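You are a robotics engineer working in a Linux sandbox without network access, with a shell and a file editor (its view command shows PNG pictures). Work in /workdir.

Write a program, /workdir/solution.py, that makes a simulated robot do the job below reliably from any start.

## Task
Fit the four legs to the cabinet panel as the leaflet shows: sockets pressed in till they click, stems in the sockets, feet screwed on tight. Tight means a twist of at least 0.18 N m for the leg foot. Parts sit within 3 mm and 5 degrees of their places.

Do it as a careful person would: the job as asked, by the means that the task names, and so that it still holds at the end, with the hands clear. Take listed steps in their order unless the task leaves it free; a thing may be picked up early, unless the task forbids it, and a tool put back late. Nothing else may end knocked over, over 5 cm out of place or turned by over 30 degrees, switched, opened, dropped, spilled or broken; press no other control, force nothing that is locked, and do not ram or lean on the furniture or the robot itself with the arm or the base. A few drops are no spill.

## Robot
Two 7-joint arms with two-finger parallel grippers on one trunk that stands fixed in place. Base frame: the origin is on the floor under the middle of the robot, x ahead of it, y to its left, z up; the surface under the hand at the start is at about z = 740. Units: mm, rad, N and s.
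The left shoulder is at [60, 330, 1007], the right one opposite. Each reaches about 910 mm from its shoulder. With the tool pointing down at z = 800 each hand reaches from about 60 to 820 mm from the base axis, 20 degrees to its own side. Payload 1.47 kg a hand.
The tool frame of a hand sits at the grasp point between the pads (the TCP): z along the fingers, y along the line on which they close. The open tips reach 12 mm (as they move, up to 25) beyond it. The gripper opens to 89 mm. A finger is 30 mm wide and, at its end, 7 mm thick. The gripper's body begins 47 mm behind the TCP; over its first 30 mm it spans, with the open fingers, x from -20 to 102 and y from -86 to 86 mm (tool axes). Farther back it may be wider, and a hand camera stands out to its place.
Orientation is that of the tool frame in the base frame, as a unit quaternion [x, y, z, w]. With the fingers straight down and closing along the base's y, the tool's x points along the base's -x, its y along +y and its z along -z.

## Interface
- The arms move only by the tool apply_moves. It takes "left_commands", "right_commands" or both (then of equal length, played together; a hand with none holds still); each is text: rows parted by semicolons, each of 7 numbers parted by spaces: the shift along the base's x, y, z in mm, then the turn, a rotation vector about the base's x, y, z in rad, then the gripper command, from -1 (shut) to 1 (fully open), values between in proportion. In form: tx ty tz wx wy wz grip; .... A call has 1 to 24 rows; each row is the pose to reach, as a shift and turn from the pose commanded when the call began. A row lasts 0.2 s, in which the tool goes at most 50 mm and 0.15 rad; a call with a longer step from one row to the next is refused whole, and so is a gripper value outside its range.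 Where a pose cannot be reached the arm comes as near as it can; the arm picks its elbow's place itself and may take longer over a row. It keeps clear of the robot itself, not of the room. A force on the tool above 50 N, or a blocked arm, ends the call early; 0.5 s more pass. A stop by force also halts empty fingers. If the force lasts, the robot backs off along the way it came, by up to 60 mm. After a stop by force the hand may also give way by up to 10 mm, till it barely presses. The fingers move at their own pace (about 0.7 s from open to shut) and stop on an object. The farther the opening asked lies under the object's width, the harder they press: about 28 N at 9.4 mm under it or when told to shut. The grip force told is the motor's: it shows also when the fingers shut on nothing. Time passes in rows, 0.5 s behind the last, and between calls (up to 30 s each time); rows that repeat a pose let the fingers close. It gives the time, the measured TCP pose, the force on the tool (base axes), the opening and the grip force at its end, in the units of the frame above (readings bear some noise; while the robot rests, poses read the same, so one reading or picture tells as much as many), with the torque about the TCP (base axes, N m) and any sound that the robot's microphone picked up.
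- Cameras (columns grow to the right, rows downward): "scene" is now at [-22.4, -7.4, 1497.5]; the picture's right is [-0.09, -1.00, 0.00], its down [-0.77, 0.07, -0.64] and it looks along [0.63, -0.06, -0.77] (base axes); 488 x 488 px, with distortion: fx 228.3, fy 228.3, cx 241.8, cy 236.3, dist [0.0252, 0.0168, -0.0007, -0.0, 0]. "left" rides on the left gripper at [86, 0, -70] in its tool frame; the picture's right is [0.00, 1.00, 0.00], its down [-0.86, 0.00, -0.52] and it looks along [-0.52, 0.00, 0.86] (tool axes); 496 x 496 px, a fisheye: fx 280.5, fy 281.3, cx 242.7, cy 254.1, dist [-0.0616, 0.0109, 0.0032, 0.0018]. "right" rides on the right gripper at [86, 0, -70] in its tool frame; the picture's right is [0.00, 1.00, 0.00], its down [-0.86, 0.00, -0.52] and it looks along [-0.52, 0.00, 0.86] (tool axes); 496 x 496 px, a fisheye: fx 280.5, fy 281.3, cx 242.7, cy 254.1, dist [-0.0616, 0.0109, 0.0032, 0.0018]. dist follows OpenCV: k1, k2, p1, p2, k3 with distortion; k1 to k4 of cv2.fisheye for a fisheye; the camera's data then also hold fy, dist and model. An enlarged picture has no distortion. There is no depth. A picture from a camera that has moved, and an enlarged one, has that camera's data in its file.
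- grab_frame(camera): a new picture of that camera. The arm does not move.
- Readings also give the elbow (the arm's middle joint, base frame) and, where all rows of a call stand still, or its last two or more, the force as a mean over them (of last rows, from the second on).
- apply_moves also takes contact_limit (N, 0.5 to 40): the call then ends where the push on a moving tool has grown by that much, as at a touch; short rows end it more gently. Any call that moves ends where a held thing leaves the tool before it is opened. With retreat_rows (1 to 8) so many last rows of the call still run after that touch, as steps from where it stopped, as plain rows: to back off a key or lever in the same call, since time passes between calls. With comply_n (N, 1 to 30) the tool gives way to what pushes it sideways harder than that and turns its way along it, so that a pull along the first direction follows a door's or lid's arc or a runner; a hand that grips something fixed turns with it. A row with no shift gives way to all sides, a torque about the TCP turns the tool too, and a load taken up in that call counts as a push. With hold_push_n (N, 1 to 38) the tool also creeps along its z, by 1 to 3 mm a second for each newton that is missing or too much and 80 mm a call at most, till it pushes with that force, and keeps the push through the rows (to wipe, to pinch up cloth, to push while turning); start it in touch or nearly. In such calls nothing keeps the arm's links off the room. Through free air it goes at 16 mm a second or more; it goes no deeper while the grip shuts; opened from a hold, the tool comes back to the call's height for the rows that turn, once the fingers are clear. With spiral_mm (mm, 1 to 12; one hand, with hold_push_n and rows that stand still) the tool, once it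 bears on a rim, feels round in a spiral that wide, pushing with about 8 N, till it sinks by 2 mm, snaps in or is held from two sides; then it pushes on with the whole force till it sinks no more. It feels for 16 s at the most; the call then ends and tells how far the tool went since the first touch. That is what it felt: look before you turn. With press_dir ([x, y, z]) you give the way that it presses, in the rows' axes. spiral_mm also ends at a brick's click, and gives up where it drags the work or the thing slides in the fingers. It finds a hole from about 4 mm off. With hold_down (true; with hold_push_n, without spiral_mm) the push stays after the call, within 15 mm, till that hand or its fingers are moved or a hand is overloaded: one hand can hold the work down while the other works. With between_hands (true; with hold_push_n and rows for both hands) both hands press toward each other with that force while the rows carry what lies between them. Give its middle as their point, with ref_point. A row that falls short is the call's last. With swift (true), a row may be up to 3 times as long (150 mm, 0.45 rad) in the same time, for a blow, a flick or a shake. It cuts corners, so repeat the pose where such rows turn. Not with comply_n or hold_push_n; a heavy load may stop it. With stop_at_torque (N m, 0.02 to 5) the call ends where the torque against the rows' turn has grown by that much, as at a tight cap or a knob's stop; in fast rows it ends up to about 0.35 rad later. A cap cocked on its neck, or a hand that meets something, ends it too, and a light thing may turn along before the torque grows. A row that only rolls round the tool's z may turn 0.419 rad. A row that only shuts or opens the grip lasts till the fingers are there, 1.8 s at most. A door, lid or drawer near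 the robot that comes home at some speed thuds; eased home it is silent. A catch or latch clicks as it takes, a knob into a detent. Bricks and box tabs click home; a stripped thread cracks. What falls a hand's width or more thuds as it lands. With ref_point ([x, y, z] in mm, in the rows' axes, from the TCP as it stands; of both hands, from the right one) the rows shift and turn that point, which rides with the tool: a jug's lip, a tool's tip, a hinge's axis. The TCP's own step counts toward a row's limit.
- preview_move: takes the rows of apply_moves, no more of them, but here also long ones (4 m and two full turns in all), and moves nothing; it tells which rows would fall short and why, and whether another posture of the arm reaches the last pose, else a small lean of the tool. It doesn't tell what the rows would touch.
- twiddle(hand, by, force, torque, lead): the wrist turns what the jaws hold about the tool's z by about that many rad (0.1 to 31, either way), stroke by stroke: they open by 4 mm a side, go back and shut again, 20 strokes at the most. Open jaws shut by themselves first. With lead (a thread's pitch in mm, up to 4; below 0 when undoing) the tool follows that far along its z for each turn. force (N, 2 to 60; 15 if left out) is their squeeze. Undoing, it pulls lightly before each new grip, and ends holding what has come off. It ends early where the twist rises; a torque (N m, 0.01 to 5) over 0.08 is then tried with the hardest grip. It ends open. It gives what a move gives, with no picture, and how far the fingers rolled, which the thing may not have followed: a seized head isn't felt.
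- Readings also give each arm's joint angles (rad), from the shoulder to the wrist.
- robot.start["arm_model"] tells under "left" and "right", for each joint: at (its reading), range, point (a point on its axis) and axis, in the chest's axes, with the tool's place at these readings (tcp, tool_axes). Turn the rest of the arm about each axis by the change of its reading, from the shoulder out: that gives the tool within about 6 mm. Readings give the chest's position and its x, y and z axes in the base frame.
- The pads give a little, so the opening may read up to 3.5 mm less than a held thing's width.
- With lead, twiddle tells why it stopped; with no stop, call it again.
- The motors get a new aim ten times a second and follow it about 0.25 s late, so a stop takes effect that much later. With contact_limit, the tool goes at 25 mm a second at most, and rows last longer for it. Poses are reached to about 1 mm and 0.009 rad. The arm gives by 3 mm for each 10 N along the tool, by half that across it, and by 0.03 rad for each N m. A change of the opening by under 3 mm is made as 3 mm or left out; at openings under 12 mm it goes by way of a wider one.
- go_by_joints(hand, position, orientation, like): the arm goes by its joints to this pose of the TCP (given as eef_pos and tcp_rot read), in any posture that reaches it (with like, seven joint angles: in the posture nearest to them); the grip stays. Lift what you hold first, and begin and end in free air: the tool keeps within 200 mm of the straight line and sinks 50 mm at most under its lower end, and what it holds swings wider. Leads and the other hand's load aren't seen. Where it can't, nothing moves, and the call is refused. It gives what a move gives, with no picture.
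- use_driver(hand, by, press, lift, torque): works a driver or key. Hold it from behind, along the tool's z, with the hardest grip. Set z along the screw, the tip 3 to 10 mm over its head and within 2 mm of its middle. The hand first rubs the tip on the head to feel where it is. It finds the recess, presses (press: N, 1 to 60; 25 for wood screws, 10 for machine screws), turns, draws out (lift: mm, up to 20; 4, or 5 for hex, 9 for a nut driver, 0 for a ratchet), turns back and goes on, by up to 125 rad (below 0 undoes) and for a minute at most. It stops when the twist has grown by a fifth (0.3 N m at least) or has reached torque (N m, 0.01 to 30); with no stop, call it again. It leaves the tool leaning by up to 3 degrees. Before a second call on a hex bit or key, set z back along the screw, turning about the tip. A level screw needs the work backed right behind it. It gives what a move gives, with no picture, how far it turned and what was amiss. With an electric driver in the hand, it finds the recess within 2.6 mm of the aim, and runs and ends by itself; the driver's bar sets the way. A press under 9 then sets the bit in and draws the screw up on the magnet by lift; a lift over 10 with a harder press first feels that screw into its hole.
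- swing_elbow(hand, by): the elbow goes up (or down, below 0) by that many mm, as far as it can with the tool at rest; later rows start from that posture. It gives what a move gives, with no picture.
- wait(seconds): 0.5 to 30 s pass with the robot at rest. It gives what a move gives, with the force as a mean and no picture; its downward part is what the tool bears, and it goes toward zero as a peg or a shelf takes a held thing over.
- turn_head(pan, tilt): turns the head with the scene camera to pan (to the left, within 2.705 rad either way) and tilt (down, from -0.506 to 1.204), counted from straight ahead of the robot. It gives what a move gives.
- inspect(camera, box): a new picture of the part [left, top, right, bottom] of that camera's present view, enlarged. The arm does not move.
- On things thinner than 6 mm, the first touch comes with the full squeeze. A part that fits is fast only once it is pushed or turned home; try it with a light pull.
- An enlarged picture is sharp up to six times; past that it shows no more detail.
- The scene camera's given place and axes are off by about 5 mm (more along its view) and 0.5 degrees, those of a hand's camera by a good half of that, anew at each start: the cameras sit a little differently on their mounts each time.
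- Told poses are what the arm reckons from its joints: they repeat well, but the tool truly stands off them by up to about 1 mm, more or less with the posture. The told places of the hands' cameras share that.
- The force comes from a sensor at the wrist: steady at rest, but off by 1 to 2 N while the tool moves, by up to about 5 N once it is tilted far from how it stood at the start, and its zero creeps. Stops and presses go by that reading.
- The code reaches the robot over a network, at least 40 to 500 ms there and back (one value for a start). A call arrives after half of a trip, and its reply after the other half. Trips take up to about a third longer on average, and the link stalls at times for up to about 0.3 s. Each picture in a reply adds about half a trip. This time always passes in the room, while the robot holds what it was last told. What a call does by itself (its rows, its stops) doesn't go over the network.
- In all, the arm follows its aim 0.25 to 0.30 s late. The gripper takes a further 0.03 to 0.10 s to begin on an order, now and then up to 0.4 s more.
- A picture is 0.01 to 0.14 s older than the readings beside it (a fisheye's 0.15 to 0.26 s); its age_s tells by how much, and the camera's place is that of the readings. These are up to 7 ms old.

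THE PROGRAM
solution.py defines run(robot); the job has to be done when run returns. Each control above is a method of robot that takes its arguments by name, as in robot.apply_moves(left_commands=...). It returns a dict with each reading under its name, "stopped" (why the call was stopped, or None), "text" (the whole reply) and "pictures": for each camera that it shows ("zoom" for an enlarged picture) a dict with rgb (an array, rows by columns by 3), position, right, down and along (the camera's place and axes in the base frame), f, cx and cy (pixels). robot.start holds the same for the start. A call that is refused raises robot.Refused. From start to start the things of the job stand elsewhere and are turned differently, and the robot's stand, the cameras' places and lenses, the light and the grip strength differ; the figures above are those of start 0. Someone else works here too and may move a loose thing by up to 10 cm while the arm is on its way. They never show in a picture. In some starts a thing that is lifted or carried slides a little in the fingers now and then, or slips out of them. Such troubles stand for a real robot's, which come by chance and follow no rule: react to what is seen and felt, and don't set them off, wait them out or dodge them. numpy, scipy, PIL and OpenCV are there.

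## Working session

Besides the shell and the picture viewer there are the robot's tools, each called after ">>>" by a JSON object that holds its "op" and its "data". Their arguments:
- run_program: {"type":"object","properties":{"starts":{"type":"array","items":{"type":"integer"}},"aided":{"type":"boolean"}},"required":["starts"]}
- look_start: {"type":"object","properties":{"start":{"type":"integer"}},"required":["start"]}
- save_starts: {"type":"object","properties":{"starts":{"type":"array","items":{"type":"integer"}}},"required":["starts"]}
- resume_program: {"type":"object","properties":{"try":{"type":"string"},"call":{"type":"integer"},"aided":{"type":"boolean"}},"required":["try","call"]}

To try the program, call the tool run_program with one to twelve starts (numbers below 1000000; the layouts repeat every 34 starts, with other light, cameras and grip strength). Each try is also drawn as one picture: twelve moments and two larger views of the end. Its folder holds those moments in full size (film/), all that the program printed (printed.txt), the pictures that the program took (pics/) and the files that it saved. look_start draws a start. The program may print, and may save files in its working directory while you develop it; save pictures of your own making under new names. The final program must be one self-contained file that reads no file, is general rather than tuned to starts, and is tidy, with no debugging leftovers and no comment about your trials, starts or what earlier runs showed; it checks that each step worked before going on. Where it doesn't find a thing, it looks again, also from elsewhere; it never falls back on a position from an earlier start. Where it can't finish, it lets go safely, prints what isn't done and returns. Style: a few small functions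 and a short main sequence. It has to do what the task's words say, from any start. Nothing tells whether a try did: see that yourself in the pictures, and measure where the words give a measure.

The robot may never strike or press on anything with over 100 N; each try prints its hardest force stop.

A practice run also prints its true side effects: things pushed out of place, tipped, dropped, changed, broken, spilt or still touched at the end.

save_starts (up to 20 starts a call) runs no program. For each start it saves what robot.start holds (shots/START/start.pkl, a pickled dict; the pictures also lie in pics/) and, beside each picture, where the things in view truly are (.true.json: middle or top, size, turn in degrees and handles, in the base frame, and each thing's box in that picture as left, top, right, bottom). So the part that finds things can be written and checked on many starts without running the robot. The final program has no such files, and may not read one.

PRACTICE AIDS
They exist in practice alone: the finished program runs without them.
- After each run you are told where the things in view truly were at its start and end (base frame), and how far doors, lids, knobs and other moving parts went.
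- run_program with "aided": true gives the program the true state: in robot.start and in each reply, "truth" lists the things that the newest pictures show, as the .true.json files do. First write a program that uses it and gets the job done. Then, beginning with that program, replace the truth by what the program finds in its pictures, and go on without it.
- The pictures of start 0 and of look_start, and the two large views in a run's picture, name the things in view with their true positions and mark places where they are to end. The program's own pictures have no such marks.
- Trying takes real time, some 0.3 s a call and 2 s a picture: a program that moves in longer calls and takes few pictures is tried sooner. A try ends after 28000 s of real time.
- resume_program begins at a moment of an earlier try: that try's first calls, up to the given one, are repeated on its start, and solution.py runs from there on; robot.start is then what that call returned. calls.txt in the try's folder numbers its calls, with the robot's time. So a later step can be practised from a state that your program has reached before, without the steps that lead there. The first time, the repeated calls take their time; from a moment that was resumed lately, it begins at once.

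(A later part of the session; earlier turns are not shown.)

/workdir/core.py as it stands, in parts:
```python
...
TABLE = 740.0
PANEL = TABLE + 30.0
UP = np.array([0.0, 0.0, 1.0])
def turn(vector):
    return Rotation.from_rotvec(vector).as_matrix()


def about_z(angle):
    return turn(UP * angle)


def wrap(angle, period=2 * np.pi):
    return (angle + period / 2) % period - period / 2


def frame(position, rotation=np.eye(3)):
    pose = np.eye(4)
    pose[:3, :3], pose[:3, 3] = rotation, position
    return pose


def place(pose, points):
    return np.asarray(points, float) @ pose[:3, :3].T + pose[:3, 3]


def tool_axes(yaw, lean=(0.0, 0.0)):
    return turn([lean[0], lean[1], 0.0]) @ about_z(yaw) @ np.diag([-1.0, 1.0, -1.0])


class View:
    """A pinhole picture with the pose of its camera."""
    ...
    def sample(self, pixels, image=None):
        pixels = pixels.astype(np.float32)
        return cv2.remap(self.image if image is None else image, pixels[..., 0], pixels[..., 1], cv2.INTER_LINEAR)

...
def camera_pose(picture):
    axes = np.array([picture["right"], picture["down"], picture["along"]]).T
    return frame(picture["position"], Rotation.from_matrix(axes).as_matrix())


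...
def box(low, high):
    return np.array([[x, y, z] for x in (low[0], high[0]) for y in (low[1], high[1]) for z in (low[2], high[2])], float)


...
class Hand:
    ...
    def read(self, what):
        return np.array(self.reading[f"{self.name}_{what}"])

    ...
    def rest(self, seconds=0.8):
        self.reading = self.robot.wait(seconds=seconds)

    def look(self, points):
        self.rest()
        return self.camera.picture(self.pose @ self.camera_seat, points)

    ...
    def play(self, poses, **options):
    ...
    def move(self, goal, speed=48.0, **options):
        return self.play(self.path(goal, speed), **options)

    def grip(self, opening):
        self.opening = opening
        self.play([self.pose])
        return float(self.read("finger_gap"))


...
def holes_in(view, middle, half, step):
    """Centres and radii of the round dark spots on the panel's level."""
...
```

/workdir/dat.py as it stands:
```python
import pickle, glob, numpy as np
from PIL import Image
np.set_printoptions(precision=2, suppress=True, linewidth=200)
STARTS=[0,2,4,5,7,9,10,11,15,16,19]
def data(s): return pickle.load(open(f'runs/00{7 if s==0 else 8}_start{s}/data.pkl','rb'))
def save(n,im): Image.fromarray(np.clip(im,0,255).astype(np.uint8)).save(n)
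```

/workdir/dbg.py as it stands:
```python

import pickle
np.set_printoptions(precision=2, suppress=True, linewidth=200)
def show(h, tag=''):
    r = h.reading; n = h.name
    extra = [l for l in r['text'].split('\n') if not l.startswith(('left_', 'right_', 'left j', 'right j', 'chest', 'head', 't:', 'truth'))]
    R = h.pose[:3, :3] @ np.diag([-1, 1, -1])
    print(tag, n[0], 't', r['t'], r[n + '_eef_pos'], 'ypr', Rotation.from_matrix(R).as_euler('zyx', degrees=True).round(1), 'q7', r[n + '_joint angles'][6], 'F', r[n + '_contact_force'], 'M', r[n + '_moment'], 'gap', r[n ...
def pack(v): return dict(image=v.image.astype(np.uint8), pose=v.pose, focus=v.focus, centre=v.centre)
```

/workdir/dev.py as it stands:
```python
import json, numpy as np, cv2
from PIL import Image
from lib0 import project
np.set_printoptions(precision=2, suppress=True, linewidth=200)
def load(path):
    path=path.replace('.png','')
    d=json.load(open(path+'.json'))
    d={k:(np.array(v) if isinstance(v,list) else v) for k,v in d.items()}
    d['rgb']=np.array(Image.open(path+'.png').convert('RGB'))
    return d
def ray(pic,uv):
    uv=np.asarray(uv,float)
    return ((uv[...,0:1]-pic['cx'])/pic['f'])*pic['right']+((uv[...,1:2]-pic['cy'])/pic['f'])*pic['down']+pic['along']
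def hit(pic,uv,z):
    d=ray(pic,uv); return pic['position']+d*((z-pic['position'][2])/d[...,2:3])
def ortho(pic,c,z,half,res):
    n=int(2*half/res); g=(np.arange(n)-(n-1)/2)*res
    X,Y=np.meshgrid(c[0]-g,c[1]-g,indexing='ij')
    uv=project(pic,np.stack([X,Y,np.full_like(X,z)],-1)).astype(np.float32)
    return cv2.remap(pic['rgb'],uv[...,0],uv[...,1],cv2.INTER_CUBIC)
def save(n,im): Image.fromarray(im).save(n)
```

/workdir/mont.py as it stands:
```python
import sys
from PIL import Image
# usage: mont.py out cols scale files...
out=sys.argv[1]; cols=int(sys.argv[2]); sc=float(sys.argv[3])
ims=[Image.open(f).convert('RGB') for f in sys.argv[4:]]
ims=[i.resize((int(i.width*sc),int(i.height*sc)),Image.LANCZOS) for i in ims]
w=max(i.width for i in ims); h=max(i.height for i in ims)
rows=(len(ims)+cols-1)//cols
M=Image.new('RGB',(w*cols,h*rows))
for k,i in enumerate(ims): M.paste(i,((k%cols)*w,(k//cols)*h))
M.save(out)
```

```bash
cd /workdir; cat > vis.py <<'EOF'


def ring(radius, count=40, phase=0.0):
    angles = phase + np.arange(count) * 2 * np.pi / count
    return radius * np.c_[np.cos(angles), np.sin(angles)]


def prism(outline, *levels):
    return np.vstack([np.c_[outline, np.full(len(outline), z)] for z in levels])


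def rounded(half_x, half_y, radius):
    corner = ring(radius, 32, np.pi / 32)
    return corner + np.sign(corner) * [half_x - radius, half_y - radius]


SHAPES = {
    "socket": [prism(rounded(36, 23, 11), 10, 13.7), prism(ring(21), 13.7, 34.7), prism(ring(9), 0, 10),
               prism(ring(3.5, 12) + [26, 0], 1, 10), prism(ring(3.5, 12) - [26, 0], 1, 10)],
    "stem": [prism(ring(15.6, 6, np.pi / 6), 0, 18), prism(ring(17), 18.5, 85.5), prism(ring(14), 85.5, 100)],
    "foot": [prism(ring(18), 0, 18), np.vstack([prism(ring(25.8), 18, 28.5), prism(ring(24.5), 30)])],
}


def hull_of(view, points):
    """The points that outline a convex body in a picture, and their pixels."""
    pixels = view.pixels(points)
    order = cv2.convexHull(pixels.astype(np.float32), clockwise=False, returnPoints=False)[:, 0]
    return points[order], pixels[order]


def outward(corners):
    along = np.roll(corners, -1, 0) - corners
    length = np.linalg.norm(along, axis=1) + 1e-9
    return np.c_[along[:, 1], -along[:, 0]] / length[:, None], length


def within(corners, pixels, margin):
    normals = outward(corners)[0]
    return (pixels @ normals.T - (corners * normals).sum(1)).max(1) < margin


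def silhouette(view, bodies, covers=(), spacing=4.0):
    """Points along the outline of convex bodies, their outward normals in the picture and their body's number."""
    hulls = [hull_of(view, body) for body in bodies]
    hiding = [hull_of(view, cover)[1] for cover in covers]
    found = []
    for number, (points, corners) in enumerate(hulls):
        normals, length = outward(corners)
        ends = np.cumsum(length)
        at = np.arange(spacing / 2, ends[-1], spacing)
        edge = np.searchsorted(ends, at)
        back = ((ends[edge] - at) / length[edge])[:, None]
        samples = points[edge] * back + np.roll(points, -1, 0)[edge] * (1 - back)
        pixels = view.pixels(samples)
        keep = ((pixels > 4) & (pixels < view.image.shape[0] - 5)).all(1)
        for other in [h[1] for h in hulls if h[1] is not corners] + hiding:
            keep &= ~within(other, pixels, 1.5)
        found.append(np.c_[samples, normals[edge], np.full(len(at), number)][keep])
    found = np.vstack(found)
    return found[:, :3], found[:, 3:5], found[:, 5]


def edges_near(view, pixels, normals, reach):
    """How far along each normal the likeliest edge lies (pixels), and its contrast."""
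    steps = np.arange(-np.ceil(reach) - 2, np.ceil(reach) + 2.1, 0.5)
    sideways = normals[:, None, ::-1] * [1, -1]
    line = pixels[:, None] + normals[:, None] * steps[:, None]
    colour = sum(view.sample(line + sideways * k) for k in (-1.5, 0, 1.5)) / 3
    slope = colour[:, 4:] - colour[:, :-4]
    level = colour.mean(2, keepdims=True)
    level = (level[:, 4:] + level[:, :-4]) / 2 + 20
    tint = slope - slope.mean(2, keepdims=True) * (colour[:, 2:-2] + 20) / (colour[:, 2:-2] + 20).mean(2, keepdims=True)
    contrast = np.hypot(slope.mean(2), 2.5 * np.linalg.norm(tint, axis=2)) / np.median(level, axis=1)
    steps = steps[2:-2]
    peak = (contrast[:, 1:-1] >= contrast[:, :-2]) & (contrast[:, 1:-1] > contrast[:, 2:])
    best = (contrast[:, 1:-1] * peak * np.exp(-(steps[1:-1] / reach) ** 2)).argmax(1) + 1
    before, top, after = (contrast[np.arange(len(best)), best + k] for k in (-1, 0, 1))
    return steps[best] + np.clip(0.25 * (before - after) / np.minimum(before + after - 2 * top, -1e-6), -0.25, 0.25), top


def fit_outline(view, shape, pose, freedom, covers=(), reach=5.0):
    """Refines a part's pose on the edges in a picture; freedom is its leeway in x, y, z (mm) and about them (rad).

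    Returns the pose and, for each point of the outline, its body's number and whether it lies on an edge."""
    freedom, total = np.array(freedom) + 1e-6, np.zeros(6)
    scale = view.focus / ((pose[:3, 3] - view.pose[:3, 3]) @ view.pose[:3, 2])
    for window in np.geomspace(reach * scale, 2.5, 9):
        points, normals, body = silhouette(view, [place(pose, b) for b in shape], covers)
        if len(points) < 12:
            return pose, body, np.zeros(len(body), bool)
        pixels = view.pixels(points)
        miss, contrast = edges_near(view, pixels, normals, window)
        moves = [np.broadcast_to(axis, points.shape) for axis in np.eye(3)] + [np.cross(axis, points - pose[:3, 3]) for axis in np.eye(3)]
        slopes = np.array([((view.pixels(points + 0.01 * m) - pixels) * normals).sum(1) * 100 for m in moves]).T
        step = np.zeros(6)
        for spread in (window / 2, window / 4, window / 4, window / 4):
            weight = np.minimum(contrast / 0.2, 1) / (1 + ((miss - slopes @ step) / spread) ** 2) ** 2 / spread ** 2 / 4
            step = np.linalg.solve(slopes.T * weight @ slopes + np.diag(freedom ** -2), slopes.T * weight @ miss - total / freedom ** 2)
        total += step
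        pose = frame(pose[:3, 3] + step[:3], turn(step[3:]) @ pose[:3, :3])
    return pose, body, (np.abs(miss - slopes @ step) < 0.7 + 0.2 * scale) & (contrast > 0.06)
EOF
cat > t5.py <<'EOF'
exec(open('core.py').read()+open('vis.py').read())
from dat import *
cal=pickle.load(open('tmp/cal.pkl','rb'))
def view(d,err=np.eye(4)): return View(d['image'].astype(np.float32),d['pose']@err,d['focus'],d['centre'])
def overlay(v,shape,pose,covers=(),good=None,sc=2,crop=True):
    im=cv2.resize((255*(v.image/255)**0.6).astype(np.uint8),None,fx=sc,fy=sc,interpolation=cv2.INTER_CUBIC)
    P,n,b=silhouette(v,[place(pose,x) for x in shape],covers)
    px=(v.pixels(P)+0.5)*sc-0.5
    for i,q in enumerate(px):
        cv2.circle(im,tuple((q*16).round().astype(int)),16,(0,255,0) if good is None or (i<len(good) and good[i]) else (255,0,0),-1,shift=4)
    if crop and len(px):
        c=(px.max(0)+px.min(0))/2; w=np.ptp(px,axis=0).max()+30
        im=cv2.resize(cv2.getRectSubPix(im,(int(w),int(w)),tuple(c)),(480,480),interpolation=cv2.INTER_AREA)
    return im
def grid(ims,cols):
    ims=ims+[np.zeros_like(ims[0])]*(-len(ims)%cols)
    return np.vstack([np.hstack(ims[i:i+cols]) for i in range(0,len(ims),cols)])
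if __name__=='__main__':
    rng=np.random.default_rng(0); res={k:[] for k in SHAPES}; ims={k:[] for k in SHAPES}
    for s in STARTS:
        for x in data(s)['parts']:
            v=view(x,cal[s,x['hand']]); t=x['thing']; k=t['name'][4:]
            T=frame([*t['centre'][:2],TABLE],about_z(np.radians(t['yaw'])))
            T0=frame(T[:3,3]+[*rng.normal(size=2)*1.5,0],T[:3,:3]@about_z(rng.normal()*0.05))
            P,b,g=fit_outline(v,SHAPES[k],T0,[10,10,0,0,0,0.3 if k!='foot' else 0])
            P2,b,g2=fit_outline(v,SHAPES[k],P,[10,10,10,0,0,0.3 if k!='foot' else 0],reach=1.5)
            dy=np.degrees(wrap(np.arctan2(P[1,0],P[0,0])-np.radians(t['yaw']),np.pi/3))
            res[k].append([*(P-T)[:2,3],dy,g.mean(),(P2-T)[2,3],g2.mean()])
            ims[k].append(overlay(v,SHAPES[k],P,good=g))
    for k in res:
        r=np.array(res[k]); print(k,len(r),'mean',r.mean(0),'std',r.std(0),'min',r.min(0),'max',r.max(0))
    save('tmp/a.png',grid([ims[k][i] for k in ims for i in (0,9,22,30)],4))
EOF
time python3 t5.py
```

```text
socket 44 mean [-0.31  0.19  0.12  0.85 -0.63  0.9 ] std [0.64 0.6  0.45 0.07 0.49 0.07] min [-1.86 -1.13 -1.02  0.71 -1.53  0.72] max [1.04 1.45 1.12 1.   0.83 1.  ]
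stem 40 mean [ 0.16  0.98 -1.47  0.73 -1.83  0.95] std [0.77 1.12 4.65 0.1  0.4  0.03] min [ -1.9   -1.43 -10.09   0.54  -2.98   0.89] max [ 2.03  3.16  7.4   0.99 -0.98  1.  ]
foot 43 mean [-0.07  0.02  0.31  0.84  1.13  0.94] std [0.58 1.18 2.6  0.1  0.45 0.07] min [-2.36 -4.19 -5.07  0.52  0.4   0.5 ] max [0.89 2.15 5.2  0.93 2.52 0.98]
real	0m5.837s
user	0m5.998s
sys	0m0.172s
```

View /workdir/tmp/a.png

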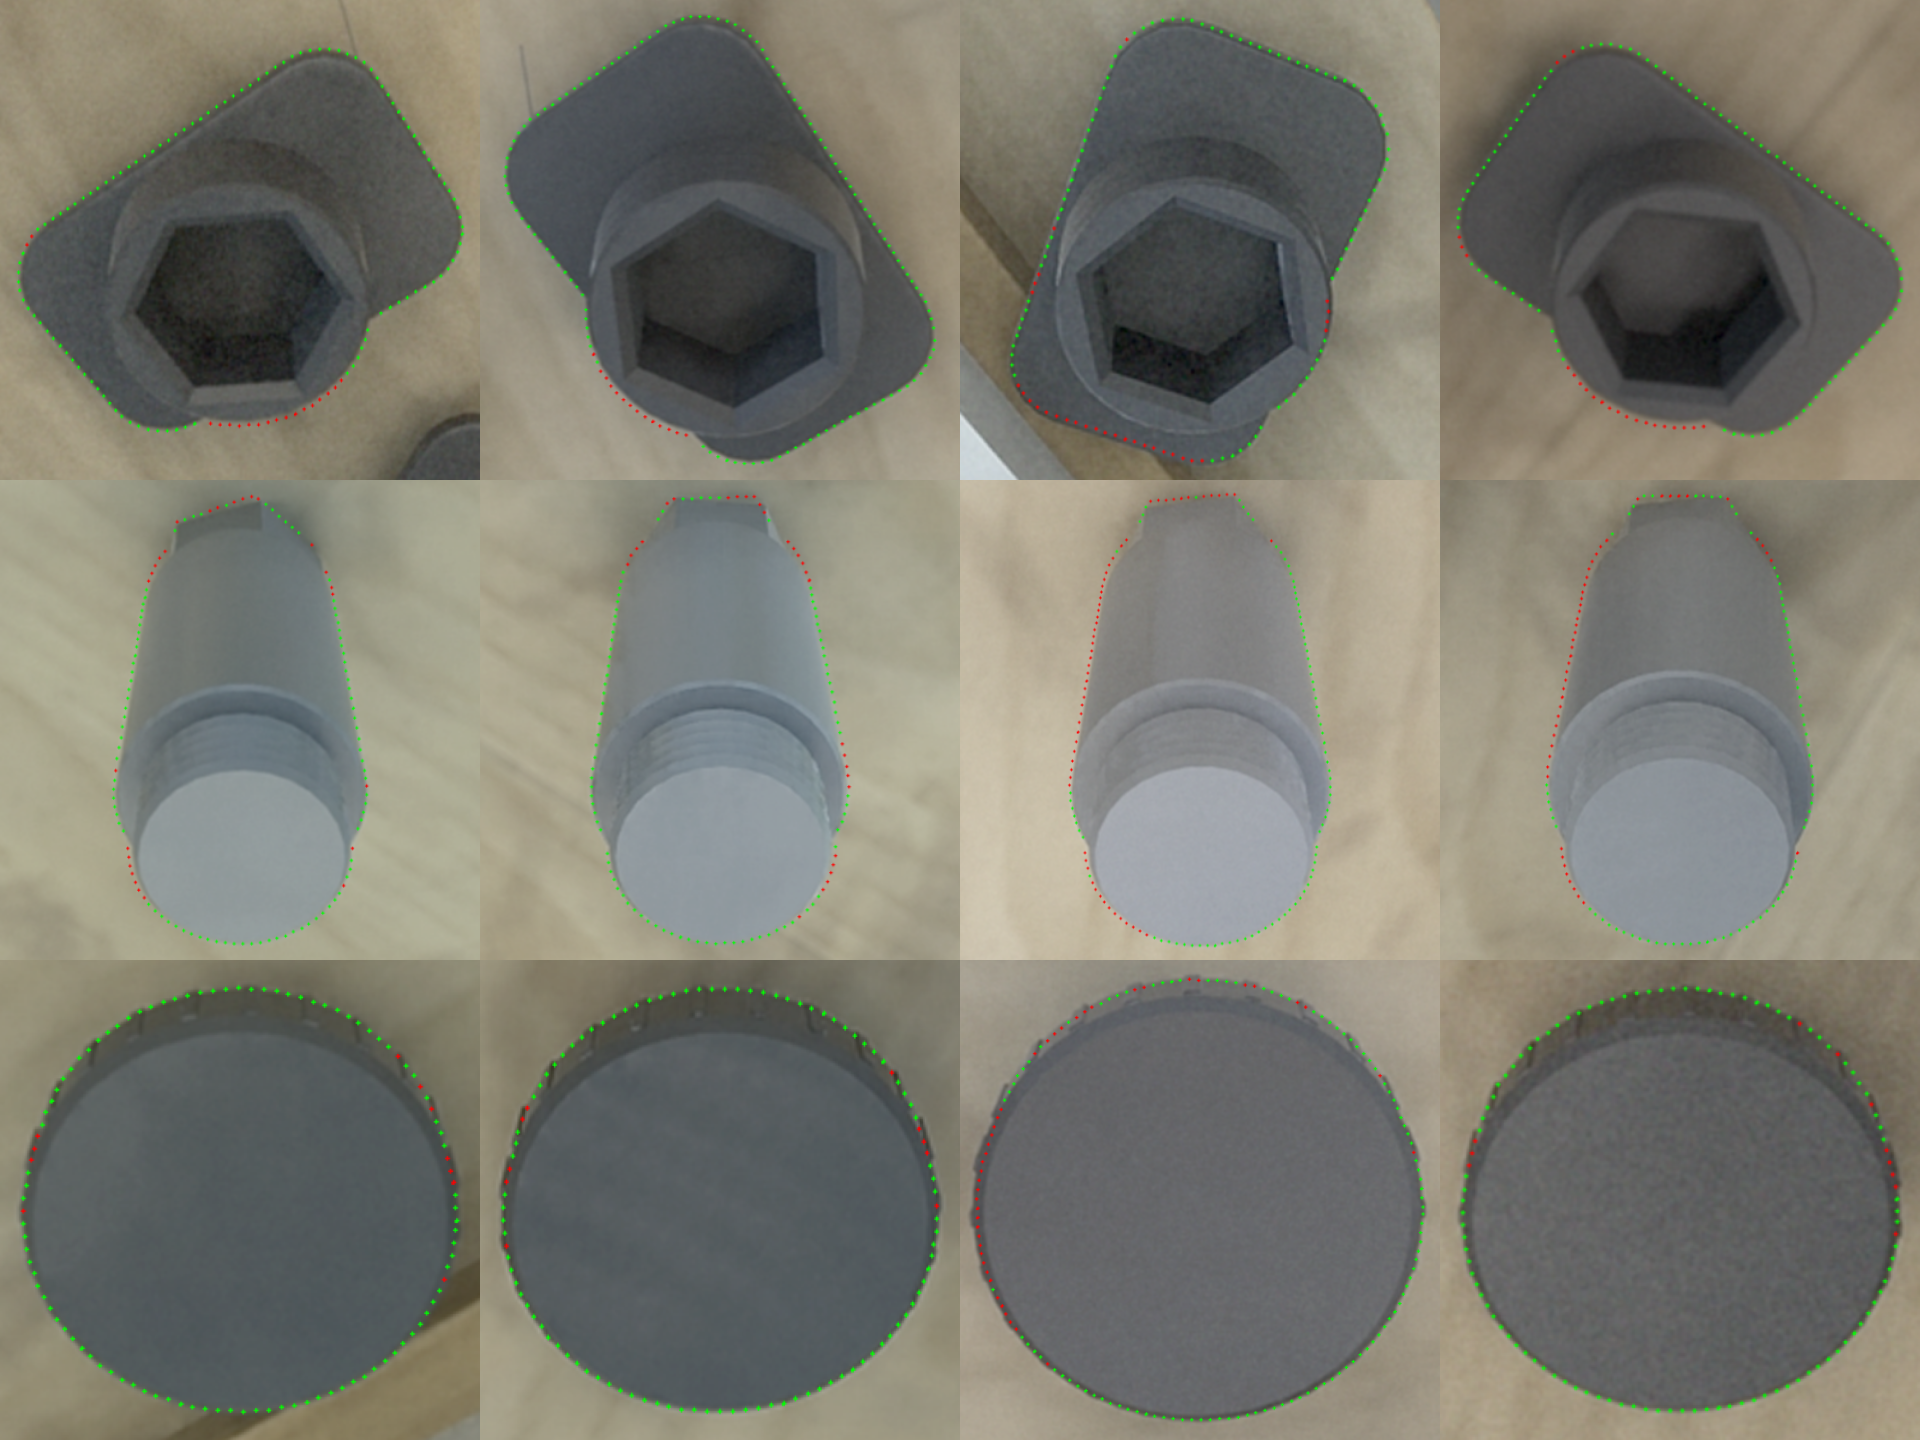

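```bash
cd /workdir; cat > t6.py <<'EOF'
from t5 import *
import dev, sys
def old(n,run='005',h='right'):
    p=dev.load(f'runs/{run}_start0/pics/{n:03d}_zoom')
    return View(p['rgb'].astype(np.float32),camera_pose(p)@cal[0,h],p['f'],[p['cx'],p['cy']])
def mk(k,p):
    if k=='socket': return [np.vstack([prism(rounded(p[0],p[1],p[2]),p[3],p[4]-0.5),prism(rounded(p[0]-.5,p[1]-.5,p[2]-.5),p[4])]),np.vstack([prism(ring(p[5]),p[4],p[6]-0.6),prism(ring(p[5]-.6),p[6])])]
    if k=='stem': return [prism(ring(p[0],6,np.pi/6),0,p[1]),prism(ring(p[2]),p[1],p[3]),np.vstack([prism(ring(p[4]),p[3],98.5),prism(ring(p[5]),100)])]
    if k=='foot': return [prism(ring(p[0]),0,p[1]),np.vstack([prism(ring(p[2]),p[1],p[3]),prism(ring(p[4]),30)])]
P0=dict(socket=[36,23,11,10,14,21,34],stem=[15.6,19,16.8,85.5,13.7,13.3],foot=[18,18,26,28.5,24.5])
k=sys.argv[1]
V=[]
for s in STARTS:
    for x in data(s)['parts']:
        t=x['thing']
        if t['name'][4:]==k and t['tilt']==0: V.append([view(x,cal[s,x['hand']]),frame([*t['centre'][:2],TABLE],about_z(np.radians(t['yaw']))),0])
V=V[::3]
if k=='stem':
    for n in (3,6,7,8,10): V.append([old(n),frame([520,-342,740],about_z(np.radians(154))),3])
if k=='foot':
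    for n in (25,27,27,27): V.append([old(n),frame([447,-42,740]),2])
if k=='socket':
    for n in (4,6): V.append([old(n,'004','left'),frame([519,245,740],about_z(.07)),2])
p=np.array(P0[k],float)
from scipy.spatial import cKDTree
for it in range(5):
    sh=mk(k,p); E=[]
    for x in V:
        v=x[0]
        x[1],b,g=fit_outline(v,sh,x[1],[10,10,x[2],0,0,0.3 if k!='foot' else 0],reach=3 if it==0 else 1.2)
        P,n,b=silhouette(v,[place(x[1],q) for q in sh]); px=v.pixels(P)
        sc=v.focus/((x[1][:3,3]-v.pose[:3,3])@v.pose[:3,2])
        m,c=edges_near(v,px,n,max(2.5,1.2*sc)); ok=c>0.08
        E.append(((px+n*m[:,None])[ok],b[ok],sc))
    def res(q):
        sh=mk(k,q[:len(p)]); out=[]
        for i,(x,(e,b,sc)) in enumerate(zip(V,E)):
            d=q[len(p)+4*i:len(p)+4*i+4]
            T=frame(x[1][:3,3]+[d[0],d[1],d[2]*(x[2]>0)],about_z(d[3]/30)@x[1][:3,:3])
            r=np.zeros(len(e))
            for j,body in enumerate(sh):
                cs=hull_of(x[0],place(T,body))[1]; nn=outward(cs)[0]
                r[b==j]=(e[b==j]@nn.T-(cs*nn).sum(1)).max(1)
            out+= [r/sc,d*0.05]
        return np.concatenate(out+[(q[:len(p)]-P0[k])*0.1])
    s=least_squares(res,np.r_[p,np.zeros(4*len(V))],loss='cauchy',f_scale=0.15,max_nfev=8,diff_step=None,x_scale=1)
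    p=s.x[:len(p)]; print(k,p,np.median(np.abs(s.fun)), [round(x[1][2,3],1) for x in V if x[2]])
save(f'tmp/{k}.png',grid([overlay(x[0],mk(k,p),x[1]) for x in V[-4:]],4))
EOF
export OMP_NUM_THREADS=1; (python3 t6.py socket & python3 t6.py stem; python3 t6.py foot; wait); python3 mont.py tmp/a.png 1 0.9 tmp/stem.png tmp/foot.png
```

```text
socket [35.18 22.47 11.73 15.07 19.14 20.51 38.3 ] 0.06369419639391163 [np.float64(740.9), np.float64(740.8)]
socket [35.95 23.04 11.82 14.64 15.14 20.97 35.05] 0.09856139222556552 [np.float64(739.9), np.float64(739.8)]
socket [35.45 22.7  11.83 14.45 17.7  20.69 37.07] 0.07766982397970408 [np.float64(739.4), np.float64(739.7)]
socket [35.51 22.75 11.83 14.15 17.33 20.7  36.82] 0.08481553700042734 [np.float64(739.5), np.float64(739.7)]
socket [35.63 22.75 11.85 12.86 16.69 20.75 36.14] 0.0685086169896296 [np.float64(739.7), np.float64(739.7)]
stem [16.1  20.68 16.98 84.4  13.74 12.87] 0.056148246989953986 [np.float64(741.9), np.float64(739.9), np.float64(742.2), np.float64(741.5), np.float64(741.5)]
stem [16.13 20.76 16.98 84.35 13.73 12.86] 0.055901784312723746 [np.float64(740.8), np.float64(739.9), np.float64(740.7), np.float64(741.1), np.float64(741.1)]
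stem [16.14 20.79 16.98 84.34 13.73 12.85] 0.05511603335696245 [np.float64(740.8), np.float64(739.9), np.float64(740.6), np.float64(741.1), np.float64(741.1)]
stem [16.14 20.79 16.98 84.35 13.73 12.85] 0.055757365852706325 [np.float64(740.7), np.float64(739.9), np.float64(740.6), np.float64(741.1), np.float64(741.1)]
stem [16.14 20.78 16.98 84.35 13.73 12.85] 0.05529282782363728 [np.float64(740.8), np.float64(739.9), np.float64(740.6), np.float64(741.1), np.float64(741.1)]
foot [18.3  18.53 26.24 27.46 24.34] 0.07558844340367696 [np.float64(740.5), np.float64(741.6), np.float64(741.6), np.float64(741.6)]
foot [18.27 18.77 26.23 27.62 24.31] 0.07242193690820581 [np.float64(741.2), np.float64(741.6), np.float64(741.6), np.float64(741.6)]
foot [18.25 18.79 26.22 27.66 24.22] 0.07097025563805642 [np.float64(741.2), np.float64(741.6), np.float64(741.6), np.float64(741.6)]
foot [18.25 18.79 26.22 27.65 24.23] 0.07038466937996442 [np.float64(741.2), np.float64(741.7), np.float64(741.7), np.float64(741.7)]
foot [18.25 18.79 26.22 27.65 24.23] 0.07157449052769704 [np.float64(741.2), np.float64(741.7), np.float64(741.7), np.float64(741.7)]
```

View /workdir/tmp/a.png

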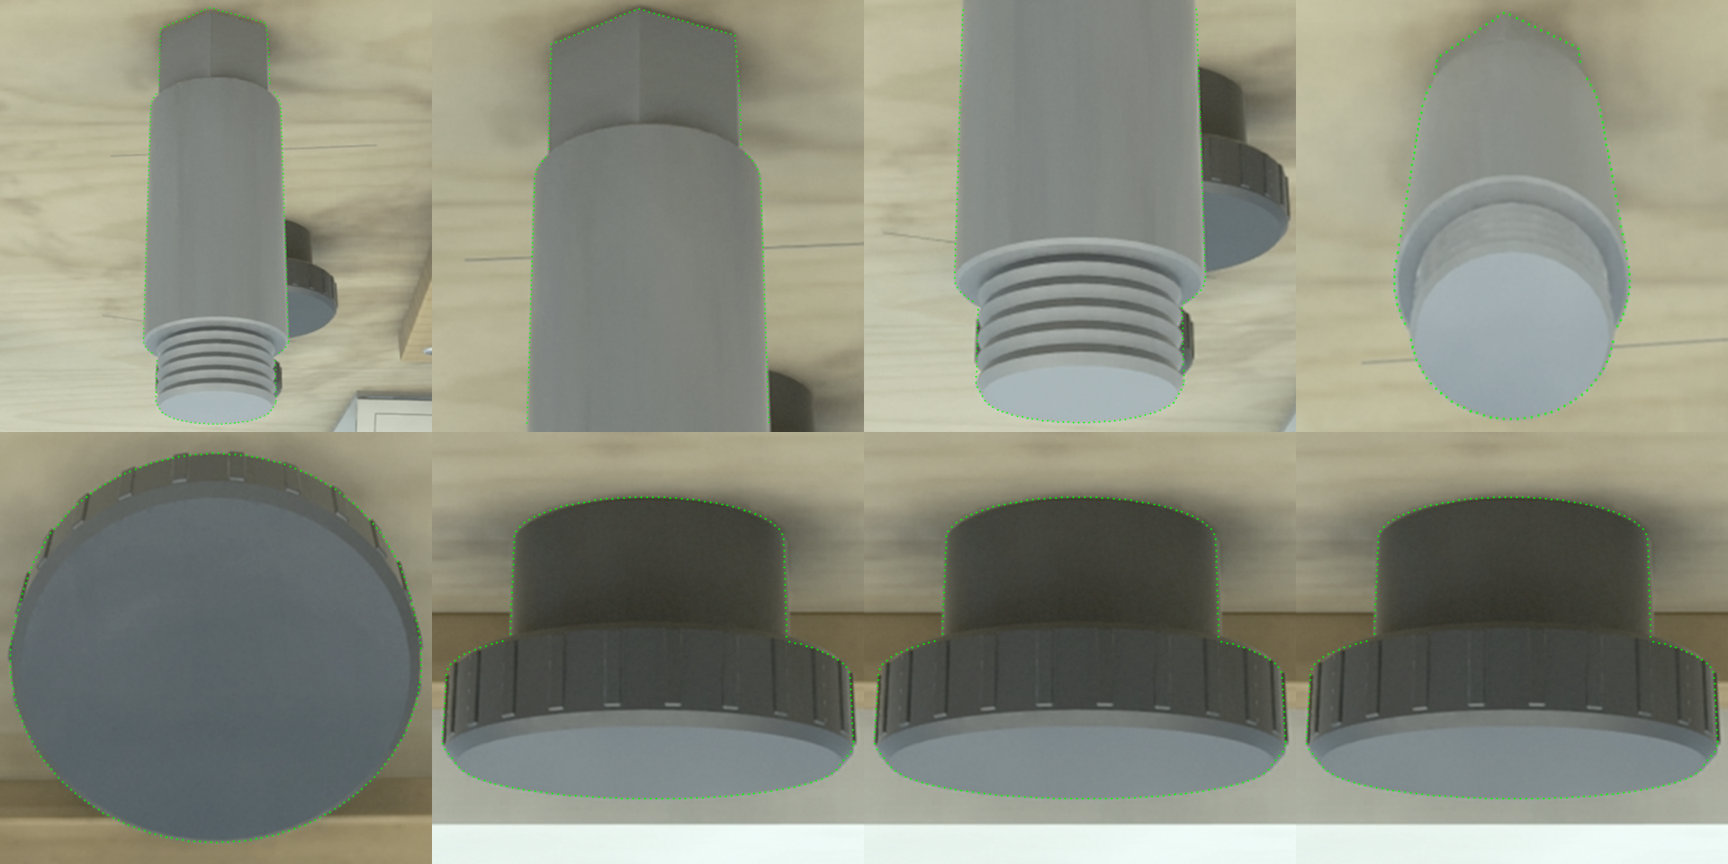

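```bash
cd /workdir; python3 - <<'EOF'
import re
s=open('vis.py').read()
a=s.index('SHAPES = {'); b=s.index('def hull_of')
s=s[:a]+'''SHAPES = {
    "socket": [np.vstack([prism(rounded(36, 23, 12), 11, 14.5), prism(rounded(35.5, 22.5, 11.5), 15)]),
               np.vstack([prism(ring(21), 15, 34.4), prism(ring(20.4), 35)]), prism(ring(9), 0, 11),
               prism(ring(3.5, 12) + [26, 0], 1, 11), prism(ring(3.5, 12) - [26, 0], 1, 11)],
    "stem": [prism(ring(16.15, 6, np.pi / 6), 0, 20.7), prism(ring(17), 20.7, 84.4),
             np.vstack([prism(ring(13.75), 84.4, 98.5), prism(ring(12.85), 100)])],
    "foot": [prism(ring(18.2), 0, 18.7), np.vstack([prism(ring(26.2), 18.7, 27.7), prism(ring(24.2), 30)])],
}


'''+s[b:]
open('vis.py','w').write(s)
s=open('dbg.py').read()
s=s.replace("    print(tag,","    log(tag,").replace("def show","LOG = open('log.txt', 'w', buffering=1)\ndef log(*a): print(*a, file=LOG)\ndef show")
s+='''
def overlay(v, shape, pose, covers=(), good=None, sc=2, name=None):
    im = cv2.resize((255 * (v.image / 255) ** 0.6).astype(np.uint8), None, fx=sc, fy=sc, interpolation=cv2.INTER_CUBIC)
    P, n, b = silhouette(v, [place(pose, x) for x in shape], covers)
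    px = (v.pixels(P) + 0.5) * sc - 0.5
    for i, q in enumerate(px):
        cv2.circle(im, tuple((q * 16).round().astype(int)), 24, (0, 255, 0) if good is None or (i < len(good) and good[i]) else (255, 0, 0), -1, shift=4)
    for c in covers:
        cv2.polylines(im, [(hull_of(v, c)[1] * sc).astype(np.int32)], True, (0, 0, 255))
    if name: cv2.imwrite(name, im[..., ::-1])
    return im
'''
open('dbg.py','w').write(s)
import pickle, numpy as np
c=pickle.load(open('tmp/cal.pkl','rb'))
open('cal0.py','w').write('\nCAL0='+repr({h:c[0,h].tolist() for h in('left','right')})+'\n')
EOF
cat > body.py <<'EOF'

def fingers(h, tip=23):
    g = h.read('finger_gap') / 2
    return [place(h.pose, box([-16, s * (g - 1), -60], [16, s * (g + 16), tip])) for s in (1, -1)]
def settle(h, goal):
    h.move(goal); h.rest(0.5); h.play([goal]); 
def down(h, d, step, **k):
    n = int(np.ceil(abs(d) / step)); p = h.pose
    return h.play([frame(p[:3, 3] - UP * d * (i + 1) / n, p[:3, :3]) for i in range(n)], **k)
def run(robot):
    L, R = Hand(robot, 'left'), Hand(robot, 'right')
    for h in (L, R): h.camera.mount_error = np.array(CAL0[h.name])
    R.move(frame([200, -620, 1030], tool_axes(-2.2)))
    h = L; h.rest(0.5)
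    h.move(frame([580, 20, 810], tool_axes(0.5)))
    for g in (89, 70, 52, 42, 34, 20, 0):
        h.grip(g); h.move(frame([580, 20, 800], tool_axes(0.5))); h.rest(0.5)
        down(h, 24, 2, contact_limit=3); h.rest(0.5); show(h, f'touch {g}')
        h.move(frame([580, 20, 805], tool_axes(0.5)))
    h.grip(70)
    h.move(frame([580, 20, 880], tool_axes(0.5)))
    S = frame([519, 245, TABLE], about_z(np.radians(4)))
    yaw = np.radians(94)
    h.move(frame([519, 245, 870], tool_axes(yaw)))
    v = h.look(place(S, box([-55, -55, 0], [55, 55, 35])))
    S, b, g = fit_outline(v, SHAPES['socket'], S, [10, 10, 0, 0, 0, .3]); log('S', S[:3, 3], g.mean())
    G = frame(S[:3, 3] + [0, 0, 41], tool_axes(yaw))
    h.move(frame(G[:3, 3] + UP * 15, G[:3, :3])); settle(h, G); show(h, 'at')
    h.grip(0); show(h, 'shut')
    held = np.linalg.inv(h.pose) @ S; log(held)
    h.move(frame([519, 245, 860], tool_axes(yaw)))
    hole = np.array([540.2, 90.4, PANEL])
    h.move(frame(hole + UP * 100, tool_axes(np.pi)))
    v = h.look(np.vstack([place(h.pose @ held, box([-40, -28, 0], [40, 28, 35])), box(hole - [15, 35, 0], hole + [15, 35, 0])]))
    P, b, g = fit_outline(v, SHAPES['socket'], h.pose @ held, [3, 3, 3, .03, .03, .1], fingers(h), 3)
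    overlay(v, SHAPES['socket'], P, fingers(h), g, name='ov1.png')
    held = np.linalg.inv(h.pose) @ P; log(held, g.mean())
    H = holes_in(v, hole, (30, 50), 0.2); log(H)
    H = H[np.argsort(H[:, 1])]
    T = frame([*H[:, :2].mean(0), PANEL + 3], about_z(np.arctan2(*(H[-1] - H[0])[1::-1])))
    if T[:3, 0] @ P[:3, 0] < 0: T = T @ frame([0, 0, 0], about_z(np.pi))
    settle(h, T @ np.linalg.inv(held)); h.rest(0.5); show(h, 'pre'); log(T @ np.linalg.inv(held))
    for i in range(16):
        down(h, 1.5, 1.5); show(h, 'step')
        if abs(h.read('contact_force')[2]) > 36: break
    h.look(box(hole - 50, hole + 50))
    h.grip(70); show(h, 'open')
    down(h, -80, 30); show(h, 'up')
    log([t for t in robot.grab_frame(camera='left')['truth'] if 'socket' in t['name']])
    h.move(frame([200, 620, 1030], tool_axes(2.2)))
EOF
cat core.py vis.py dbg.py cal0.py body.py > solution.py
```

```text
(no output)
```

>>> {"op": "run_program", "data": {"starts": [0], "aided": true}}

```text
start 0: the program ran to its end; ended at 101 s after 85 calls; force stops 0; side effects: none; picture: runs/009_start0/film.png
truly, at the start (base frame, mm): leg stem middle [723.0, -472.0, 790.0], turned -67.0 degrees; leg stem middle [459.0, -544.0, 790.0], turned -87.0 degrees; leg stem middle [767.0, -230.0, 790.0], turned -145.0 degrees; leg stem middle [520.0, -342.0, 790.0], turned 154.0 degrees; leg socket middle [519.0, 245.0, 757.0], turned 4.0 degrees; leg foot middle [447.0, -42.0, 755.0], turned -111.0 degrees; leg socket middle [542.0, 443.0, 757.0], turned 104.0 degrees; leg foot middle [437.0, -449.0, 755.0], turned -90.0 degrees; leg socket middle [639.0, 227.0, 757.0], turned 3.0 degrees; leg foot middle [646.0, -327.0, 755.0], turned 157.0 degrees; leg socket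 middle [516.0, 329.0, 757.0], turned 35.0 degrees; leg foot middle [736.0, -343.0, 755.0], turned 78.0 degrees
truly, at the end (base frame, mm): leg stem middle [723.0, -472.0, 790.0], turned -67.0 degrees; leg stem middle [459.0, -544.0, 790.0], turned -87.0 degrees; leg stem middle [767.0, -230.0, 790.0], turned -145.0 degrees; leg stem middle [520.0, -342.0, 790.0], turned 154.0 degrees; leg socket middle [541.0, 90.0, 781.0], turned 90.0 degrees; leg foot middle [447.0, -42.0, 755.0], turned -111.0 degrees; leg socket middle [542.0, 443.0, 757.0], turned 104.0 degrees; leg foot middle [437.0, -449.0, 755.0], turned -90.0 degrees; leg socket middle [639.0, 227.0, 757.0], turned 3.0 degrees; leg foot middle [646.0, -327.0, 755.0], turned 157.0 degrees; leg socket middle [516.0, 329.0, 757.0], turned 35.0 degrees; leg foot middle [736.0, -343.0, 755.0], turned 78.0 degrees
```

```bash
cd /workdir; cut -c1-260 runs/009_start0/log.txt; python3 mont.py tmp/a.png 2 0.8 runs/009_start0/ov1.png $(ls runs/009_start0/pics/*zoom.png | tail -1)
```

```text
touch 89 l t 14.2 [580.5, 19.6, 782.4] ypr [28.6 -0.1  0. ] q7 -2.145 F [-0.4, 0.0, 0.2] M [-0.01, -0.06, 0.0] gap 88.9 0.0 stop None []
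touch 70 l t 21.9 [580.7, 20.2, 788.9] ypr [28.6  0.2 -0.1] q7 -2.143 F [-0.3, 0.2, 0.4] M [-0.04, -0.02, -0.01] gap 70.0 0.1 stop None []
touch 52 l t 28.8 [579.8, 19.9, 792.6] ypr [28.6 -0.3 -0.1] q7 -2.136 F [0.0, 0.1, 0.1] M [-0.02, 0.0, 0.0] gap 52.1 0.0 stop None []
touch 42 l t 35.6 [580.1, 19.8, 793.7] ypr [28.6  0.2 -0.1] q7 -2.136 F [-0.1, 0.3, 0.4] M [-0.01, -0.01, 0.01] gap 42.0 0.1 stop None []
touch 34 l t 42.2 [579.8, 19.4, 794.8] ypr [28.6  0.2  0.3] q7 -2.131 F [0.1, 0.2, 0.4] M [-0.02, 0.01, 0.0] gap 33.9 0.0 stop None []
touch 20 l t 48.9 [580.1, 19.6, 795.4] ypr [28.9 -0.2  0.2] q7 -2.122 F [-0.3, 0.3, 0.2] M [-0.05, -0.03, 0.0] gap 19.9 0.2 stop None []
touch 0 l t 55.8 [580.0, 20.2, 794.5] ypr [28.4  0.3 -0.3] q7 -2.138 F [-0.1, 0.2, 0.3] M [-0.02, 0.0, 0.0] gap 0.0 22.3 stop None []
S [518.84 244.83 740.  ] 0.994413407821229
at l t 67.5 [518.6, 244.9, 780.7] ypr [93.7  0.1 -0.2] q7 -1.445 F [-0.1, 0.0, 0.1] M [-0.01, -0.02, 0.0] gap 70.0 0.0 stop None []
shut l t 69.2 [518.6, 245.0, 780.8] ypr [93.7  0.1 -0.2] q7 -1.445 F [-0.2, 0.1, 0.0] M [-0.01, -0.02, 0.01] gap 38.5 27.6 stop None []
[[-0.01 -1.    0.    0.01]
 [-1.    0.01  0.   -0.29]
 [-0.   -0.   -1.   40.8 ]
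 [ 0.    0.    0.    1.  ]]
[[-0.   -1.    0.01 -0.64]
 [-1.    0.    0.    0.52]
 [-0.   -0.01 -1.   40.95]
 [ 0.    0.    0.    1.  ]] 0.9921259842519685
[[539.42 116.22   4.27]
 [539.57  64.19   4.26]
 [539.52  90.19  10.2 ]]
pre l t 79.1 [539.8, 90.7, 813.9] ypr [179.9  -0.7  -0.6] q7 0.318 F [-0.1, 0.1, -0.1] M [-0.01, -0.02, 0.0] gap 38.5 27.4 stop None []
[[  1.    -0.     0.01 539.59]
 [ -0.    -1.    -0.    90.86]
 [  0.01   0.    -1.   813.95]
 [  0.     0.     0.     1.  ]]
step l t 79.9 [539.8, 90.6, 812.6] ypr [179.9  -0.7  -0.6] q7 0.316 F [0.1, 0.0, -0.2] M [0.0, 0.02, 0.0] gap 38.5 28.0 stop None []
step l t 80.7 [539.5, 90.7, 811.6] ypr [179.9  -0.7  -0.6] q7 0.316 F [0.1, 0.2, 0.1] M [-0.02, 0.02, 0.0] gap 38.5 27.9 stop None []
step l t 81.5 [539.3, 90.8, 810.4] ypr [180.   -0.6  -0.5] q7 0.316 F [-0.3, 0.3, 0.4] M [0.03, 0.03, 0.0] gap 38.5 28.6 stop None []
step l t 82.3 [539.6, 90.7, 809.6] ypr [179.9  -0.6  -0.5] q7 0.314 F [-1.2, 0.8, 3.0] M [0.02, 0.08, -0.01] gap 38.5 27.8 stop None []
step l t 83.1 [539.6, 90.7, 809.1] ypr [179.9  -0.6  -0.5] q7 0.314 F [-2.1, 1.3, 5.5] M [0.04, 0.11, -0.01] gap 38.5 27.6 stop None []
step l t 83.9 [539.5, 90.5, 808.6] ypr [179.9  -0.6  -0.5] q7 0.312 F [-2.9, 1.6, 7.4] M [0.08, 0.15, 0.0] gap 38.5 27.3 stop None []
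step l t 84.7 [539.5, 90.5, 808.1] ypr [179.9  -0.6  -0.5] q7 0.312 F [-3.8, 2.1, 9.3] M [0.08, 0.19, 0.0] gap 38.5 28.2 stop None []
step l t 85.5 [539.5, 90.8, 807.7] ypr [179.9  -0.5  -0.6] q7 0.312 F [-4.8, 2.5, 10.9] M [0.06, 0.19, 0.01] gap 38.5 27.8 stop None []
step l t 86.3 [539.4, 90.7, 806.8] ypr [179.9  -0.5  -0.5] q7 0.311 F [-5.5, 2.8, 12.3] M [0.1, 0.22, -0.01] gap 38.5 27.9 stop None []
step l t 87.1 [539.5, 90.7, 806.7] ypr [179.9  -0.3  -0.5] q7 0.311 F [-6.0, 3.3, 13.6] M [0.11, 0.26, 0.01] gap 38.5 27.4 stop None []
step l t 87.9 [539.5, 90.6, 806.3] ypr [179.9  -0.3  -0.5] q7 0.311 F [-7.7, 4.0, 16.7] M [0.13, 0.31, 0.02] gap 38.5 27.5 stop None []
step l t 88.7 [539.8, 90.4, 806.0] ypr [179.9  -0.3  -0.5] q7 0.311 F [-8.8, 4.5, 18.8] M [0.14, 0.34, 0.0] gap 38.5 27.5 stop None []
step l t 89.5 [539.8, 90.4, 805.7] ypr [179.9  -0.3  -0.5] q7 0.311 F [-9.7, 4.9, 20.7] M [0.18, 0.38, 0.0] gap 38.5 28.0 stop None []
step l t 90.3 [539.8, 90.4, 805.5] ypr [179.9  -0.3  -0.5] q7 0.311 F [-10.7, 5.4, 22.6] M [0.19, 0.4, 0.0] gap 38.5 27.7 stop None []
step l t 91.1 [539.9, 90.5, 805.0] ypr [179.9  -0.3  -0.5] q7 0.309 F [-11.9, 6.1, 25.5] M [0.22, 0.44, 0.02] gap 38.5 28.2 stop None []
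step l t 91.9 [540.4, 90.5, 804.5] ypr [179.9  -0.3  -0.5] q7 0.309 F [-12.1, 6.4, 26.8] M [0.22, 0.46, 0.02] gap 38.5 28.5 stop None []
open l t 95.5 [540.6, 90.6, 804.2] ypr [179.9  -0.5  -0.5] q7 0.312 F [0.1, 0.0, 0.2] M [0.0, 0.02, 0.0] gap 69.6 0.0 stop None []
up l t 96.7 [539.3, 90.9, 870.0] ypr [180.   -0.5  -0.5] q7 0.358 F [0.1, 0.1, -0.1] M [-0.01, 0.02, 0.0] gap 69.6 0.0 stop None []
[{'name': 'leg socket', 'centre': [541.0, 90.0, 781.0], 'size': [72.0, 46.0, 35.0], 'yaw': 90.0, 'tilt': 3, 'foot_top_z': [763.0, 800.0]}, {'name': 'leg socket', 'centre': [542.0, 443.0, 757.0], 'size': [72.0, 46.0, 35.0], 'yaw': 104.0, 'tilt': 0, 'foot_top_z'
```

View /workdir/tmp/a.png

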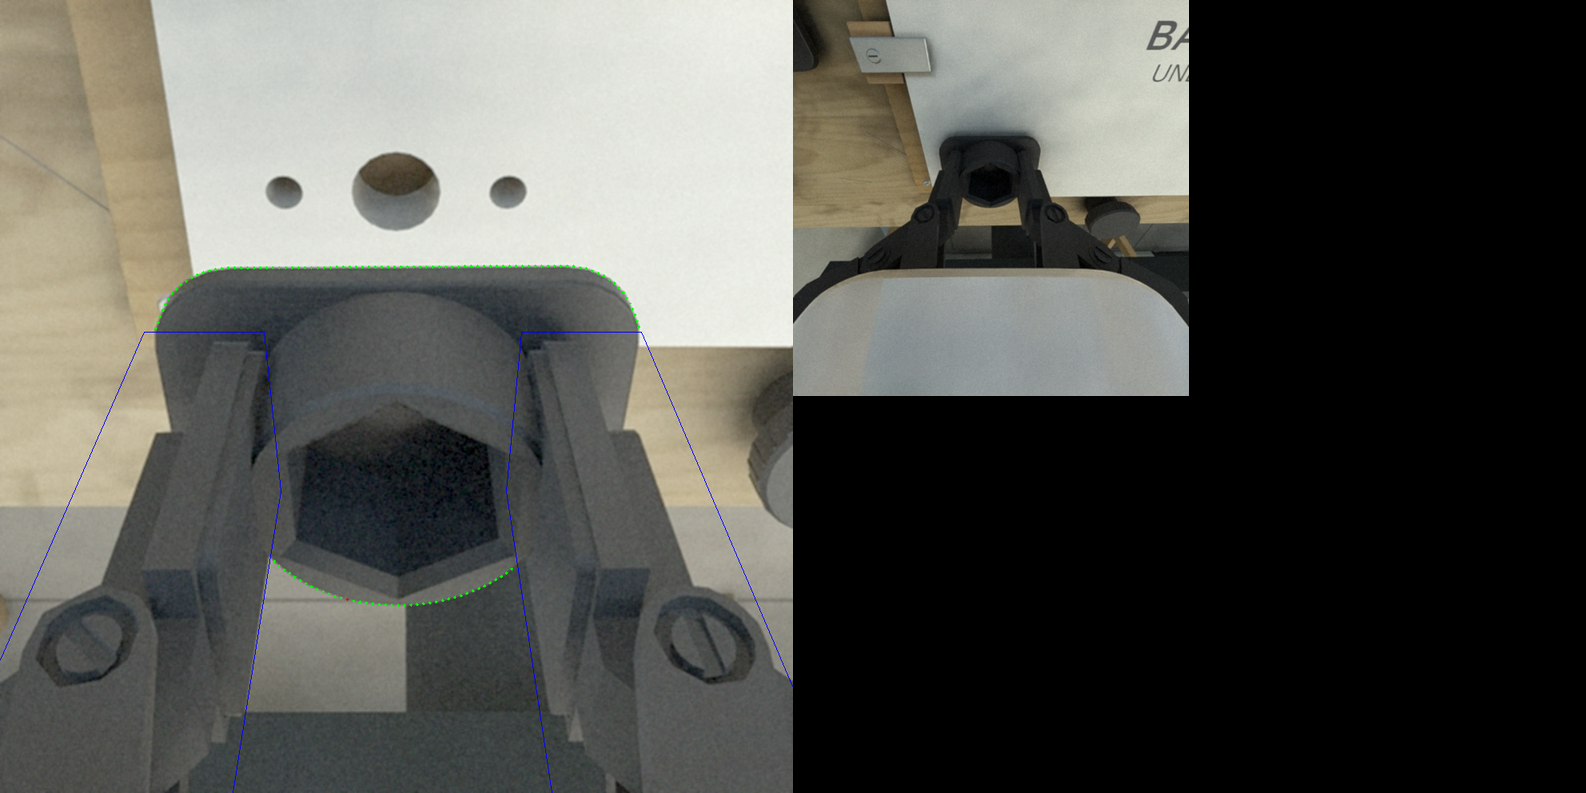

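```bash
cd /workdir; grep -n "7[89]\.[0-9] s" runs/009_start0/calls.txt; cat > helpers.py <<'EOF'

def fingers(h, tip=23):
    g = h.read('finger_gap') / 2
    return [place(h.pose, box([-16, s * (g - 1), -60], [16, s * (g + 16), tip])) for s in (1, -1)]
def settle(h, goal):
    h.move(goal); h.rest(0.5); h.play([goal]); 
def down(h, d, step, **k):
    n = int(np.ceil(abs(d) / step)); p = h.pose
    return h.play([frame(p[:3, 3] - UP * d * (i + 1) / n, p[:3, :3]) for i in range(n)], **k)
def truth(robot, name, near):
    ts = [t for t in robot.grab_frame(camera='scene')['truth'] if name in t['name']]
    t = min(ts, key=lambda t: np.hypot(t['centre'][0] - near[0], t['centre'][1] - near[1]))
    log('   truth', t['name'], t['centre'], 'yaw', t['yaw'], 'tilt', t['tilt'], t['foot_top_z'])
EOF
cat > body.py <<'EOF'
def run(robot):
    h = Hand(robot, 'left')
    show(h, 'start')
    down(h, 4, 2); show(h, 'near')
    for f in (8, 16, 24, 32, 38):
        h.play([h.pose] * 10, hold_push_n=f, comply_n=2); show(h, f'push {f}')
    h.grip(70); show(h, 'open')
    down(h, -80, 30); show(h, 'up')
    h.move(frame([200, 620, 1030], tool_axes(2.2)))
    truth(robot, 'socket', [540, 90])
EOF
cat core.py vis.py dbg.py cal0.py helpers.py body.py > solution.py
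```

```text
62:62 78.0 s apply_moves
63:63 79.1 s wait
64:64 79.9 s apply_moves
```

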